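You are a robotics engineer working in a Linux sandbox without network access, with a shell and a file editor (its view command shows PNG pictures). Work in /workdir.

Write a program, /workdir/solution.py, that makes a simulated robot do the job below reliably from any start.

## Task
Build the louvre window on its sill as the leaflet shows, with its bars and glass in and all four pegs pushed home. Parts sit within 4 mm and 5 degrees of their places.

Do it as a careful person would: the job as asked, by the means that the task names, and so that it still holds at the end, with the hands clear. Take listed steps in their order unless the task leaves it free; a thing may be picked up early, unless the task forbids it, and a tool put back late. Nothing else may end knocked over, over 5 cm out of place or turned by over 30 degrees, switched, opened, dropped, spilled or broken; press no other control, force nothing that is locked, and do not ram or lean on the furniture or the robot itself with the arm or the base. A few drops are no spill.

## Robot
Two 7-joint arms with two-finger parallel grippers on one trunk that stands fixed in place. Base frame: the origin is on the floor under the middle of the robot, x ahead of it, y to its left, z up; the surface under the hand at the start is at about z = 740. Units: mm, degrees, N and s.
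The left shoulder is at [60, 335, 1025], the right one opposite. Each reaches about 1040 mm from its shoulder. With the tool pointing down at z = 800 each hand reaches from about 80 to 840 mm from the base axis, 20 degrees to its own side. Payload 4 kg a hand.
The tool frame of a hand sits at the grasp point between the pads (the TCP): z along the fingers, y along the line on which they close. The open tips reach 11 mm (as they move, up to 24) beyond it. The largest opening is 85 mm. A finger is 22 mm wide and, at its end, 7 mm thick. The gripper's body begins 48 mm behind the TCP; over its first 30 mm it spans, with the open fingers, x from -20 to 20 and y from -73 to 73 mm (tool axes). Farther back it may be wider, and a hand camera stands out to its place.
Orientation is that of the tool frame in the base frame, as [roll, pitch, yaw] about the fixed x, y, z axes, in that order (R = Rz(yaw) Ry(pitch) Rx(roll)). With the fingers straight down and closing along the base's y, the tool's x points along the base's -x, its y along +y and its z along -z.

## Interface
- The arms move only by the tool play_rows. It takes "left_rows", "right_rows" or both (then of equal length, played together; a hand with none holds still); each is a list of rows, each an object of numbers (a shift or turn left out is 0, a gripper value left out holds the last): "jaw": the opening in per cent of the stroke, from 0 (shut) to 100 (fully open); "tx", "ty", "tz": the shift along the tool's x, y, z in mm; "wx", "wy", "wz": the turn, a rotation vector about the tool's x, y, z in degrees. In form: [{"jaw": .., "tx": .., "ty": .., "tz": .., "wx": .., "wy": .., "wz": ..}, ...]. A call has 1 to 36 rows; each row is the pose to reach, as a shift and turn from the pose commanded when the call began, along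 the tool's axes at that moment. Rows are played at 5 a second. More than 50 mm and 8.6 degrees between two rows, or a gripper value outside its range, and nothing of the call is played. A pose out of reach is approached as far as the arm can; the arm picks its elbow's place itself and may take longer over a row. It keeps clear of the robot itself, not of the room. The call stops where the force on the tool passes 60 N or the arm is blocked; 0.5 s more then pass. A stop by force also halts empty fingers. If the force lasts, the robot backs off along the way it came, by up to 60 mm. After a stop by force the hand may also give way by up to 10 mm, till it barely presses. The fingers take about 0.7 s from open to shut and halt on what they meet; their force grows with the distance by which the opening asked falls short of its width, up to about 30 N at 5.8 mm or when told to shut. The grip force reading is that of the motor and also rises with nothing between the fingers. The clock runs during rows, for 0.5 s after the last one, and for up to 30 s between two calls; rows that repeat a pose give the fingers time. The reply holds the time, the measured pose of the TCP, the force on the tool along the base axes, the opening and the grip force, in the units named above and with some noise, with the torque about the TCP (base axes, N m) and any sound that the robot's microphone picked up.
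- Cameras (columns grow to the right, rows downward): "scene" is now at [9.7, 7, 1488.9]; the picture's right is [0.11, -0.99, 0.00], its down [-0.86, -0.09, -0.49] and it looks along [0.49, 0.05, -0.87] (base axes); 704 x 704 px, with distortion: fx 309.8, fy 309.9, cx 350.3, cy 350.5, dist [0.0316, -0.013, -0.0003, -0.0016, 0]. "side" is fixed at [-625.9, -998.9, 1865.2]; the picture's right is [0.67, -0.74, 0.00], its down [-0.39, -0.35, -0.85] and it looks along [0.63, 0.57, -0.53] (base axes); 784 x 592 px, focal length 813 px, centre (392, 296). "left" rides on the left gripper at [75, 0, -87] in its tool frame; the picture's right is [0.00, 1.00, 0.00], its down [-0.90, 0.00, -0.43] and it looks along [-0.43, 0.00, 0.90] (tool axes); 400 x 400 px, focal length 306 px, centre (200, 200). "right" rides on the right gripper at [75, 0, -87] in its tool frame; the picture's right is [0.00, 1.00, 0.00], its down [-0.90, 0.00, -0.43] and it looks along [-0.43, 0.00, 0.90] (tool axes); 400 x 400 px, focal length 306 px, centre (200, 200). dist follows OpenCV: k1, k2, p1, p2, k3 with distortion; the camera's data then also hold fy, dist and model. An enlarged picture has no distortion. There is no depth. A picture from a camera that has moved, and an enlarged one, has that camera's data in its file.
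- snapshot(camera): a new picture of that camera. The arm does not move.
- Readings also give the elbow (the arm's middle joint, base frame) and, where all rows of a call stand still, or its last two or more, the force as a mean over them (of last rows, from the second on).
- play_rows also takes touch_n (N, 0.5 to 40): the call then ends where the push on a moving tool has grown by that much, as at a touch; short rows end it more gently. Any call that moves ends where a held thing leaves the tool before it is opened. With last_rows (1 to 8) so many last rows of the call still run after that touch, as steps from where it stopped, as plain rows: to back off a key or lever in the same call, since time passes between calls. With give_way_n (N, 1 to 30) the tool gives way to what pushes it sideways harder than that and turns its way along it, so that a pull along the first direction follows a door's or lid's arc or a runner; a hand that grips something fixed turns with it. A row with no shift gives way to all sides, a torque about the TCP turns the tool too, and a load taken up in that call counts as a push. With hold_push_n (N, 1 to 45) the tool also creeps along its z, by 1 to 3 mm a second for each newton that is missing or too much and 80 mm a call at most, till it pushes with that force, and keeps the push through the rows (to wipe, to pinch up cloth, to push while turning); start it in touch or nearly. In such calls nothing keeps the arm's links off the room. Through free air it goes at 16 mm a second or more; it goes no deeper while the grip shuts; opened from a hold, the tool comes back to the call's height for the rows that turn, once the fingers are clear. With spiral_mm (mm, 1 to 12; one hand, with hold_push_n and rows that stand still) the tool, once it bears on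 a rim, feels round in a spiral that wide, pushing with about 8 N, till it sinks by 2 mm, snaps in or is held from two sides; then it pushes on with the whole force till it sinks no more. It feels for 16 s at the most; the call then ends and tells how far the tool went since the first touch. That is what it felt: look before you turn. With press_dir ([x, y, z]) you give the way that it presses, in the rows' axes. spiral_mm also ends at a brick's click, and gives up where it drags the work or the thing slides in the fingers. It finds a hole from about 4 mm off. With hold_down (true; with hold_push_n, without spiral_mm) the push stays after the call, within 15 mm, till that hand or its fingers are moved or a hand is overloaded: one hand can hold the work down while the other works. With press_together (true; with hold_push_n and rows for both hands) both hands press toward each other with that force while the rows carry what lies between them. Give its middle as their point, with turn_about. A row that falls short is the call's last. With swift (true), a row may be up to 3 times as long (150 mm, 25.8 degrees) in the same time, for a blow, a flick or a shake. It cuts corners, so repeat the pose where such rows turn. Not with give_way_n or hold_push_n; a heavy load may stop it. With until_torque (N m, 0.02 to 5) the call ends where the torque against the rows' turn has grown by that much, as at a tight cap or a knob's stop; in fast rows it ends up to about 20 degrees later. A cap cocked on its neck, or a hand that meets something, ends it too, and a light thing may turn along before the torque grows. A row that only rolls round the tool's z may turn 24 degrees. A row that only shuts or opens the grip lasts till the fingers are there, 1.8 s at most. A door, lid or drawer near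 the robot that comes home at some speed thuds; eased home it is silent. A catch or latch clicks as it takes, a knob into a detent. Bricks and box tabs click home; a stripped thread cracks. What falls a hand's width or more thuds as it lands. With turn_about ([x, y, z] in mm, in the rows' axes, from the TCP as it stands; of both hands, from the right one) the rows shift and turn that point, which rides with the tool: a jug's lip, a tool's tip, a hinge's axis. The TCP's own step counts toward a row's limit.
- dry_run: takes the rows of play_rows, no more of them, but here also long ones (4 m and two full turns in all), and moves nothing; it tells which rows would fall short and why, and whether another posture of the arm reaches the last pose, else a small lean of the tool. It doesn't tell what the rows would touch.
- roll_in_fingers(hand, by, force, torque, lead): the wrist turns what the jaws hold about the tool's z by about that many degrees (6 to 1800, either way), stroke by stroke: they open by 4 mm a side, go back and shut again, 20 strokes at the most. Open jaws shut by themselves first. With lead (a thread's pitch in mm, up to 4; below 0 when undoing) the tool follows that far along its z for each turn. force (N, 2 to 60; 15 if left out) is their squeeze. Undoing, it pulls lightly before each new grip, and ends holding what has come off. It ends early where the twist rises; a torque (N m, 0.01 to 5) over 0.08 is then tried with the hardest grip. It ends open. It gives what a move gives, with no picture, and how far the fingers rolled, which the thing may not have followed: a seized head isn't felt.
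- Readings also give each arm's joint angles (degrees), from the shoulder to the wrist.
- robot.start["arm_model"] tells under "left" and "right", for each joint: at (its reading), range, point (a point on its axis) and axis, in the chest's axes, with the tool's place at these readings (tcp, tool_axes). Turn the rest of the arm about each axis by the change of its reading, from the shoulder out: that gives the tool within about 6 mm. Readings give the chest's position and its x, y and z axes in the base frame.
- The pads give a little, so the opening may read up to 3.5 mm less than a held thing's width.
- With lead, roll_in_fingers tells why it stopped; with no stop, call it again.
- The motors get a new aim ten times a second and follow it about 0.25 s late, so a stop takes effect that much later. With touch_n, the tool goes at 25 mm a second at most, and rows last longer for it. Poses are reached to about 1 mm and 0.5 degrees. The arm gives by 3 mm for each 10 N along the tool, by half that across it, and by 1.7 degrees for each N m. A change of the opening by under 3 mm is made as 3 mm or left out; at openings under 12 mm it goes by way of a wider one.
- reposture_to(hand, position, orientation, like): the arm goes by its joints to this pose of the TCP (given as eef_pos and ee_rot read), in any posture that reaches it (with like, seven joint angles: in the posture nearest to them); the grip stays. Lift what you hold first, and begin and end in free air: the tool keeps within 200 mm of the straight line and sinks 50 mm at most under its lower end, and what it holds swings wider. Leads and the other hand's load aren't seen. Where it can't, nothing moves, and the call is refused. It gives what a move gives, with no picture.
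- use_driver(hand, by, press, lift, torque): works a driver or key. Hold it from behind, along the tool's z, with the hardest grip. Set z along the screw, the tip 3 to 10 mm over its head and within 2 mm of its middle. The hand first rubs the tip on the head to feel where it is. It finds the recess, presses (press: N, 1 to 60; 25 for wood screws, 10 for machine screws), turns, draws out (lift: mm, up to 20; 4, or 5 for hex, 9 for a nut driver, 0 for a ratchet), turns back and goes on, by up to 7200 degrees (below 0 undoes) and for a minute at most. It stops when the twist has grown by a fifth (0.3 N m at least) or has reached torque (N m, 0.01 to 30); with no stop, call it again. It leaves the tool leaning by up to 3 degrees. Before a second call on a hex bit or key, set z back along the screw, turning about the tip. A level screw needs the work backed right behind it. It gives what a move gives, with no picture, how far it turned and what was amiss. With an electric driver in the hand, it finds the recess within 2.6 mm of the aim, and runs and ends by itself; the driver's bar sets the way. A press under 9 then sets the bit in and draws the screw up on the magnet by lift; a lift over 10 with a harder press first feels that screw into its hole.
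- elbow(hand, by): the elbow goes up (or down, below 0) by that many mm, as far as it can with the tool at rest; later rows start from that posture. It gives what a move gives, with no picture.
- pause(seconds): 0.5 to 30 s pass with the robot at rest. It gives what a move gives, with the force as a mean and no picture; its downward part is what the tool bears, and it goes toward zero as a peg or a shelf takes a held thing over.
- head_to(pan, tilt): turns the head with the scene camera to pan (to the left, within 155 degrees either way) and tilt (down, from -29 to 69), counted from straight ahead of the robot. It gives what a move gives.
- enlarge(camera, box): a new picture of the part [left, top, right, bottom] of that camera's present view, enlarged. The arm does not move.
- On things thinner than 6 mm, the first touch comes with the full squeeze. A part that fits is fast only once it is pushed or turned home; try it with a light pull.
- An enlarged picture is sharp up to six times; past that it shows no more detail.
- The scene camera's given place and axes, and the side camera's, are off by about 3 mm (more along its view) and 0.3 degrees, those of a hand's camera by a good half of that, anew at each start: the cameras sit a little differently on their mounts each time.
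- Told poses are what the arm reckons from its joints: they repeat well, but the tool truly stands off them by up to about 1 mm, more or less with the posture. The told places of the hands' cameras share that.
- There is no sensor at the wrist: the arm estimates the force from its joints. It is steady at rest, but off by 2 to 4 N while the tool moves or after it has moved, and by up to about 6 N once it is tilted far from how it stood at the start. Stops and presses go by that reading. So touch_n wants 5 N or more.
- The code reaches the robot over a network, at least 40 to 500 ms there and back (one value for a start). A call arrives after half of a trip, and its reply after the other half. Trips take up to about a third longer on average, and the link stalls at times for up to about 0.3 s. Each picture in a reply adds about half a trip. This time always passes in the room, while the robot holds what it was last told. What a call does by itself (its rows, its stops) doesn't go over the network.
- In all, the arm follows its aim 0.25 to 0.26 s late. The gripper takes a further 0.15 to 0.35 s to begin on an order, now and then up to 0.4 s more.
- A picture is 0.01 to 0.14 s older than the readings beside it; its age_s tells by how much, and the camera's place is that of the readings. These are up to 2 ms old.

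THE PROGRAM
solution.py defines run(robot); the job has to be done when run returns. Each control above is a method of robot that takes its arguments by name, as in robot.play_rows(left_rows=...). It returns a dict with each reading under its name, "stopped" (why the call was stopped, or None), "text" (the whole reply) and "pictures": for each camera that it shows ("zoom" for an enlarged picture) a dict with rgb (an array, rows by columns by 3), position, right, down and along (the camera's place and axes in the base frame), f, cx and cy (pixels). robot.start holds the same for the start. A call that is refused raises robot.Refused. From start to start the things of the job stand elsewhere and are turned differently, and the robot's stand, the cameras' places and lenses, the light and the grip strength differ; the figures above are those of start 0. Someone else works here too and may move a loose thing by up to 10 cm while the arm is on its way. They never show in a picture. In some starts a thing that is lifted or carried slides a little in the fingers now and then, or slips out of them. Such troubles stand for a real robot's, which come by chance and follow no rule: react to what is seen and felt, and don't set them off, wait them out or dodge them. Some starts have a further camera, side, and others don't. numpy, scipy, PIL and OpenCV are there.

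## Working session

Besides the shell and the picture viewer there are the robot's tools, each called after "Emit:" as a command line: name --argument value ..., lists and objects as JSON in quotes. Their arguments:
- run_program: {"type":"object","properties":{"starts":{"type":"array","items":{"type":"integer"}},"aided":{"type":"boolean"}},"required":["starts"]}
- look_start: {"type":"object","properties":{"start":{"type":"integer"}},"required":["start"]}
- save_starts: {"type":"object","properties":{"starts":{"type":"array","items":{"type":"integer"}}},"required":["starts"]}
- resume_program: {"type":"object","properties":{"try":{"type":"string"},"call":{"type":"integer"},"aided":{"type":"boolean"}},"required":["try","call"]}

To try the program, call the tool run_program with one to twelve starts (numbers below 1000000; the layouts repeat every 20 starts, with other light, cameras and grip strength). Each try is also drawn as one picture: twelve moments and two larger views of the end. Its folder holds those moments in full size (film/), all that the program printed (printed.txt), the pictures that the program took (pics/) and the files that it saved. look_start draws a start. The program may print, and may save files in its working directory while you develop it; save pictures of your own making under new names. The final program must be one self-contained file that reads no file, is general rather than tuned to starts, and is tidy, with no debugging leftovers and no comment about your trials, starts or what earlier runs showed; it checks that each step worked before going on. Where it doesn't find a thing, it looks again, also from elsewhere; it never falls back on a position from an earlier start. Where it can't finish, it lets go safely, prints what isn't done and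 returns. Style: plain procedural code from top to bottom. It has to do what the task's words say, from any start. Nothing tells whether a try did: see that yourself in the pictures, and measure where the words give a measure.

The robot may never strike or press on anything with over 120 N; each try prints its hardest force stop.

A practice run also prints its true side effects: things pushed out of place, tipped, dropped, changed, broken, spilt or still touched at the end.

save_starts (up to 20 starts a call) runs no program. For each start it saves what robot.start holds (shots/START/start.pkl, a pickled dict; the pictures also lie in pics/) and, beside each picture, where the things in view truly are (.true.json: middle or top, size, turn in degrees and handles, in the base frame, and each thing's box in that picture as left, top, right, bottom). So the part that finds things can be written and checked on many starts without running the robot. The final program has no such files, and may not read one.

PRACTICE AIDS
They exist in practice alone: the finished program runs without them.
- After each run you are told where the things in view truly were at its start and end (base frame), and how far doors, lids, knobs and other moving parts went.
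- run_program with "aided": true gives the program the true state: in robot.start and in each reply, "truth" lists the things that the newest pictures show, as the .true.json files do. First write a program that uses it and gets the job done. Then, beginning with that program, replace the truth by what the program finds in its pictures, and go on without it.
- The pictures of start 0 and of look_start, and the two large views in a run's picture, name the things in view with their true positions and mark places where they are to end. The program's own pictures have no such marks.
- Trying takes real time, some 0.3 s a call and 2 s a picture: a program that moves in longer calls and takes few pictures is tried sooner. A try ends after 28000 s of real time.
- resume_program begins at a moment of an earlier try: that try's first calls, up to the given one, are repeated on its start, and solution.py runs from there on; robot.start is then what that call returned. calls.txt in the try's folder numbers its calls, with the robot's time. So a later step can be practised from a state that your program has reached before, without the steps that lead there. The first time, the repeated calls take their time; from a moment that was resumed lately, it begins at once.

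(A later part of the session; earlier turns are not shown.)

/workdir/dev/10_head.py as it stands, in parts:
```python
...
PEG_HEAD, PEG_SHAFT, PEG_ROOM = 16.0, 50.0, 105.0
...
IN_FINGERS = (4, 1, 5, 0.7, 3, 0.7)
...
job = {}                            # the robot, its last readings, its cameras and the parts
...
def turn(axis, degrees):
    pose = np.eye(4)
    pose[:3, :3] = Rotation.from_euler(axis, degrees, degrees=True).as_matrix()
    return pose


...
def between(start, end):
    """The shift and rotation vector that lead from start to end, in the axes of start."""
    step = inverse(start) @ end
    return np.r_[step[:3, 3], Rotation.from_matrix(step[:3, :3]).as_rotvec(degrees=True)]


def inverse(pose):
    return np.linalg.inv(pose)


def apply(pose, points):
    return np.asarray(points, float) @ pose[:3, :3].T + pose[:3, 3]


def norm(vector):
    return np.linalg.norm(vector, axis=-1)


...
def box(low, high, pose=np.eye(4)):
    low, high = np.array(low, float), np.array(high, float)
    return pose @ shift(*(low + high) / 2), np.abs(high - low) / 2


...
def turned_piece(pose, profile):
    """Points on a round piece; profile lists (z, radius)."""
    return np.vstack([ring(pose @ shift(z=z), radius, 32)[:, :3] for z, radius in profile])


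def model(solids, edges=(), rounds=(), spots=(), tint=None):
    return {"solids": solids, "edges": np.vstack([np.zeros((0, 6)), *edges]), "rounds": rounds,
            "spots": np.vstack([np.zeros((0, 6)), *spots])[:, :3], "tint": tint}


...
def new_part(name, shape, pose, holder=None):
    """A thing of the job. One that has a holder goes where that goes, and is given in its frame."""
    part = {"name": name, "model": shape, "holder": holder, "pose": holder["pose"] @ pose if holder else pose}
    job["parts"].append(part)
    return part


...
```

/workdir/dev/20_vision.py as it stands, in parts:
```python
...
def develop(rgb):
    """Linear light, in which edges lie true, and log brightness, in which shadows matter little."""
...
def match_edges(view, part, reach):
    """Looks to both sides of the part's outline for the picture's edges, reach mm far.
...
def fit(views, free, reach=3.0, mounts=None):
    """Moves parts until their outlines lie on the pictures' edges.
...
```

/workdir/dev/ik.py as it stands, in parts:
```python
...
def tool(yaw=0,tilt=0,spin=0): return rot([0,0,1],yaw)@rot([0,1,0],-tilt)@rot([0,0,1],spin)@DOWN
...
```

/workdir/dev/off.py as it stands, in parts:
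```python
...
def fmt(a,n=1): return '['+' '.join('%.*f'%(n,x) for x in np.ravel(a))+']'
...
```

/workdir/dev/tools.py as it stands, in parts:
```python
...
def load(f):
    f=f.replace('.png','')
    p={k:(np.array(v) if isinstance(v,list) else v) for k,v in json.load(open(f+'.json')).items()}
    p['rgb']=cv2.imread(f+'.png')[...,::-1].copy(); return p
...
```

```bash
cd /workdir && cat dev/off.py && python - <<'E'
import pickle,cv2,numpy as np
def views(p):
    out=[]
    with open(p,'rb') as f:
        while True:
            try: out.append(pickle.load(f))
            except EOFError: return out
V={v['id']:v for v in views('runs/011_start21/views.pkl')}
W={v['id']:v for v in views('runs/013_start21/views.pkl')}
ims=[cv2.imdecode(v['rgb'],1) for v in (V[84],V[85],V[52],V[53],W[48],W[60])]
print([i.shape for i in ims])
ims=[cv2.resize(i,(640,640),interpolation=cv2.INTER_CUBIC) for i in ims]
cv2.imwrite('/tmp/m.png',np.vstack([np.hstack(ims[:3]),np.hstack(ims[3:])]))
E
```

```text
import glob, time, pickle, sys
src=''.join(open(f).read() for f in sorted(glob.glob('/workdir/dev/[1-8]0_*.py')))
exec(compile(src,'lib','exec'))
np.set_printoptions(precision=2,suppress=True,linewidth=170)
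def fmt(a,n=1): return '['+' '.join('%.*f'%(n,x) for x in np.ravel(a))+']'
def pp(P): return fmt(P[:3,3])+fmt(Rotation.from_matrix(P[:3,:3]).as_euler('xyz',degrees=True),2)
def unpack(d):
    v=dict(d); rgb=cv2.imdecode(d['rgb'],1); v['rgb']=rgb; v.update(develop(rgb)); return v
def survey(path):
    rec=pickle.load(open(path,'rb')); job.clear(); job.update(rec['job'],parts=[]); V={}
    for d in rec['views']: V.setdefault(d['tag'],[]).append(unpack(d))
    T={}
    for t in rec['truth']: T.setdefault(t['name'],[]).append(t)
    return V,T
def overlay(view,parts,size=600):
    k=size/view['rgb'].shape[0]; im=cv2.resize(view['rgb'][...,::-1],None,fx=k,fy=k,interpolation=cv2.INTER_CUBIC)
    for part in parts:
        P,way,off=match_edges(view,part,1.0)
        for u,o in zip(project(view,apply(part['pose'],P))*k-.5,off):
            cv2.circle(im,(int(u[0]*16),int(u[1]*16)),18,(0,255,0) if abs(o)<0.7 else (255,0,255),-1,cv2.LINE_AA,4)
    return im
def sheet(ims,cols,path='/tmp/a.png'):
    ims=list(ims); ims+=[ims[0]*0]*(-len(ims)%cols)
    cv2.imwrite(path,np.vstack([np.hstack(ims[i:i+cols]) for i in range(0,len(ims),cols)]))

SILL=beam_model(124,370,40,-33,(18.8,28.8),5.25,-15); RAIL=beam_model(58,350,32,0,(19.6,29.6),6.4,-16)
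def calib(V,T):
    s=T['window sill'][0]; r=T['head rail'][0]
    sill=new_part('sill',SILL,shift(*s['centre'][:2],780)@turn('z',s['yaw']+90)); rail=new_part('rail',RAIL,shift(*r['centre'][:2],772)@turn('z',r['yaw']+90))
    vs=V['sill']+V['rail']+V['cal']; fl=(10,10,0,0,0,5)
    for reach in(6,2):
        m=fit(vs,[(sill,fl),(rail,fl)],reach,{'scene':(4,4,6,.4,.4,.4),'left':(2,2,2,.25,.25,.25),'right':(2,2,2,.25,.25,.25)})
        for c in m: job[c]['mount']=m[c]
    for l in V.values():
        for v in l: v['pose']=v['told']@job[v['camera']]['mount']
    return sill,rail
def onplane(view,px,z):
    d=view['pose'][:3,:3]@np.r_[(np.array(px)-view['centre'])/view['f'],1]; e=view['pose'][:3,3]; return e+d*(z-e[2])/d[2]
def fit_params(views,part,make,p0,slack,pslack,reach=3):
    """joint fit of pose and model params (numeric derivative of the matched points by nearest counterpart)"""
    from scipy.spatial import cKDTree
    p=np.array(p0,float); prior=part['pose']
    for reach in np.geomspace(reach,1,7):
        part['model']=make(p); rows=[];offs=[]
        for v in views:
            P,way,off=match_edges(v,part,reach); ok=np.isfinite(off); P,way,off=P[ok],way[ok],off[ok]
            if not len(P): continue
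            loc=way@part['pose'][:3,:3]; row=[np.c_[loc,np.radians(np.cross(P,loc))]]
            for i in range(len(p)):
                q=p.copy(); q[i]+=0.02; e=outline(v,{**part,'model':make(q)},True)[:,:3]
                d=e[cKDTree(e).query(P)[1]]-P; d[norm(d)>0.2]=0; row.append(((d*loc).sum(1)/0.02)[:,None])
            rows.append(np.hstack(row)); offs.append(off)
        A=np.vstack(rows); b=np.concatenate(offs); sl=np.r_[slack,pslack]+1e-4; drift=np.r_[between(prior,part['pose']),p-p0]; st=np.zeros(len(sl))
        for sp in reach*np.array([1,.5,.3,.25]):
            W=A.T/(1+((b-A@st)/sp)**2)**2; st=np.linalg.solve(W@A+np.diag(sl**-2.),W@b-drift/sl**2)
        part['pose']=part['pose']@from_twist(st[:6]); p+=st[6:]
    part['model']=make(p); return p
[(704, 704, 3), (400, 400, 3), (704, 704, 3), (400, 400, 3), (400, 400, 3), (400, 400, 3)]
```

View /tmp/m.png

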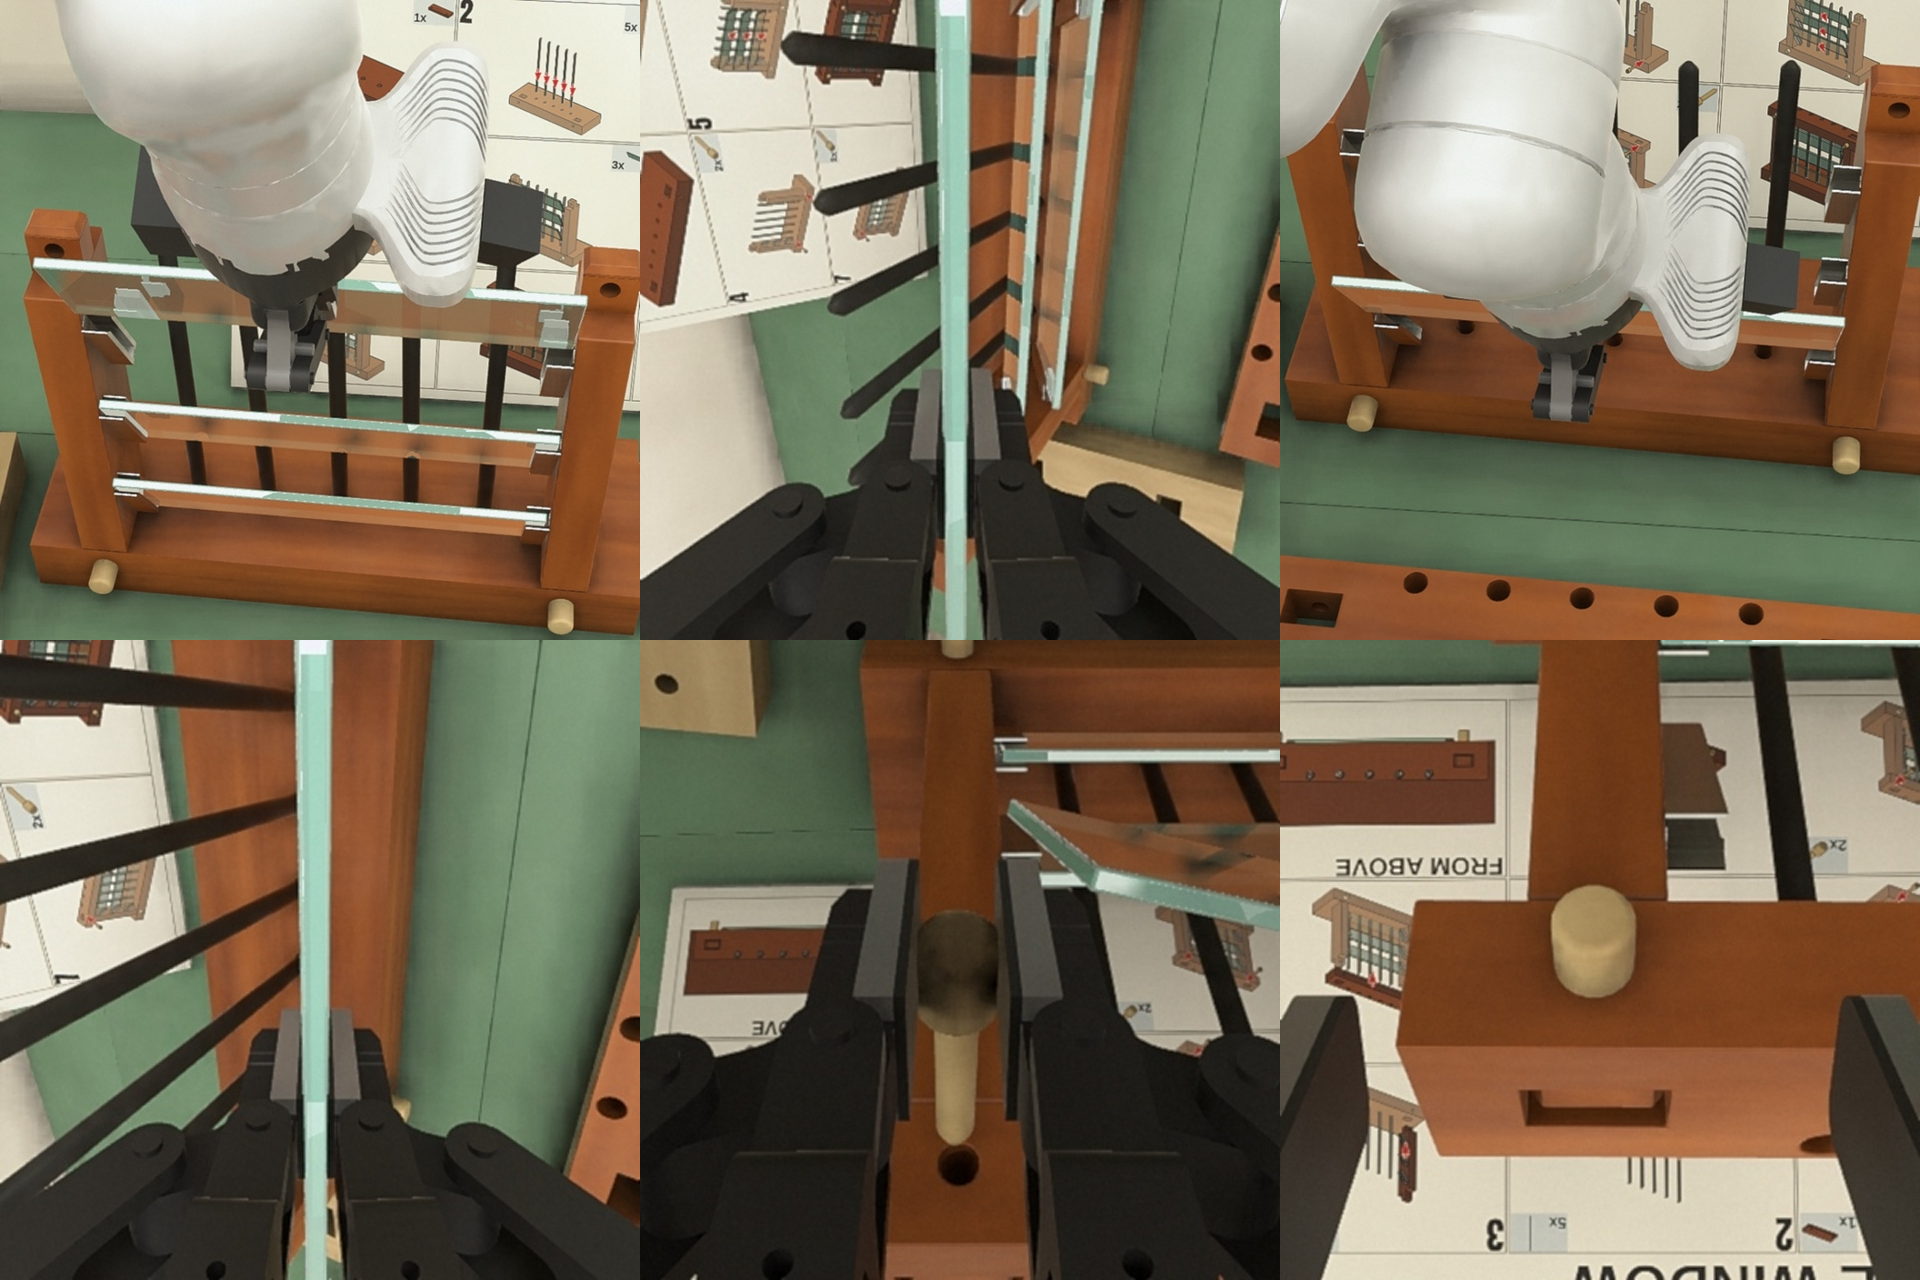

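```bash
cd /workdir && cat >> dev/off.py <<'E'

def load_views(run):
    out={}
    with open('/workdir/runs/%s/views.pkl'%run,'rb') as f:
        while True:
            try: d=pickle.load(f)
            except EOFError: return out
            out[d['id']]=d
def unpack2(d):
    v=dict(d); rgb=np.ascontiguousarray(cv2.imdecode(d['rgb'],1)[...,::-1]); v['rgb']=rgb; v.update(develop(rgb)); return v
E
cat > /tmp/pg.py <<'E'
exec(open('/workdir/dev/off.py').read())
def note(*a): pass
def pm(r,s):
    head = turned_piece(turn("y", 90), [(-PEG_HEAD, r-1.5), (0.5 - PEG_HEAD, r-.5), (1.5 - PEG_HEAD, r), (-1, r), (0, r-.7)])
    shaft = turned_piece(turn("y", 90), [(0, s), (PEG_SHAFT - 6, s), (PEG_SHAFT, 2.5)])
    solids = [box((-PEG_HEAD, -5.4, -5.4), (0, 5.4, 5.4)), box((0, -2.9, -2.9), (PEG_SHAFT - 4, 2.9, 2.9))]
    return model(solids, rounds=[head, shaft])
for run,ids in(('011_start21',(7,27)),('013_start21',(28,48))):
    V=load_views(run); print(sorted(V))
    for i in ids:
        if i not in V: continue
        v=unpack2(V[i]); tool=v['tool']['right']
        P=min((p for n,p in v['parts'] if n=='peg'),key=lambda p:norm(p[:3,3]-tool[:3,3]))
        for r,s in((7.5,4.1),(7.7,4.1),(7.7,4.25),(7.8,4.25),(7.8,4.4),(8,4.4)):
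            job.clear(); job['parts']=[]; h={'pose':tool,'model':model([])}; peg=new_part('peg',pm(r,s),inverse(tool)@P,h)
            fit([v],[(h,IN_FINGERS)],2.5)
            o=match_edges(v,h,1)[2]
            print(i,r,s,fmt(between(tool,h['pose'])),'tip',fmt(apply(inverse(P)@peg['pose'],(50,0,0))),'%.3f'%np.nanmedian(abs(o)))
E
python /tmp/pg.py
```

```text
[2, 8, 19, 21, 27, 39, 41, 42, 43, 45, 52, 53, 60, 67, 68, 77, 84, 85, 94]
27 7.5 4.1 [-1.0 -0.0 -0.9 0.1 0.8 0.2] tip [50.6 -0.3 0.2] 0.136
27 7.7 4.1 [-1.1 0.0 -0.8 0.1 0.8 0.2] tip [50.7 -0.3 0.2] 0.124
27 7.7 4.25 [-1.4 -0.1 -0.4 0.0 0.7 0.1] tip [51.1 -0.3 -0.1] 0.158
27 7.8 4.25 [-1.4 -0.0 -0.4 0.1 0.6 0.2] tip [51.1 -0.3 -0.1] 0.147
27 7.8 4.4 [-1.6 -0.2 -0.1 0.0 0.6 0.1] tip [51.4 -0.3 -0.2] 0.208
27 8 4.4 [-1.6 -0.1 0.2 0.0 0.4 0.1] tip [51.6 -0.3 -0.3] 0.191
[2, 8, 9, 20, 22, 28, 40, 42, 48, 60, 62]
28 7.5 4.1 [-1.5 0.3 -1.4 -0.1 2.1 -0.1] tip [50.6 0.4 -0.8] 0.101
28 7.7 4.1 [-2.2 0.3 -0.4 -0.1 1.9 -0.1] tip [51.6 0.4 -1.3] 0.075
28 7.7 4.25 [-2.4 0.3 -0.2 -0.1 1.8 -0.1] tip [51.8 0.4 -1.4] 0.137
28 7.8 4.25 [-2.7 0.3 0.2 -0.1 1.7 -0.1] tip [52.3 0.5 -1.6] 0.135
28 7.8 4.4 [-2.7 0.3 0.2 -0.1 1.7 -0.1] tip [52.2 0.4 -1.6] 0.177
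28 8 4.4 [-3.3 0.4 1.0 -0.1 1.6 -0.0] tip [53.1 0.5 -2.0] 0.185
48 7.5 4.1 [-0.1 -0.5 -1.8 0.1 0.7 0.3] tip [49.5 -0.9 1.0] 0.115
48 7.7 4.1 [-0.6 -0.5 -1.2 0.1 0.5 0.3] tip [50.2 -0.9 0.6] 0.098
48 7.7 4.25 [-0.8 -0.5 -0.9 0.1 0.5 0.3] tip [50.4 -0.8 0.5] 0.159
48 7.8 4.25 [-1.0 -0.5 -0.5 0.1 0.4 0.3] tip [50.8 -0.8 0.3] 0.128
48 7.8 4.4 [-0.9 -0.4 -0.7 0.1 0.4 0.2] tip [50.7 -0.7 0.4] 0.154
48 8 4.4 [-1.5 -0.4 0.2 0.1 0.1 0.2] tip [51.5 -0.7 -0.0] 0.146
```

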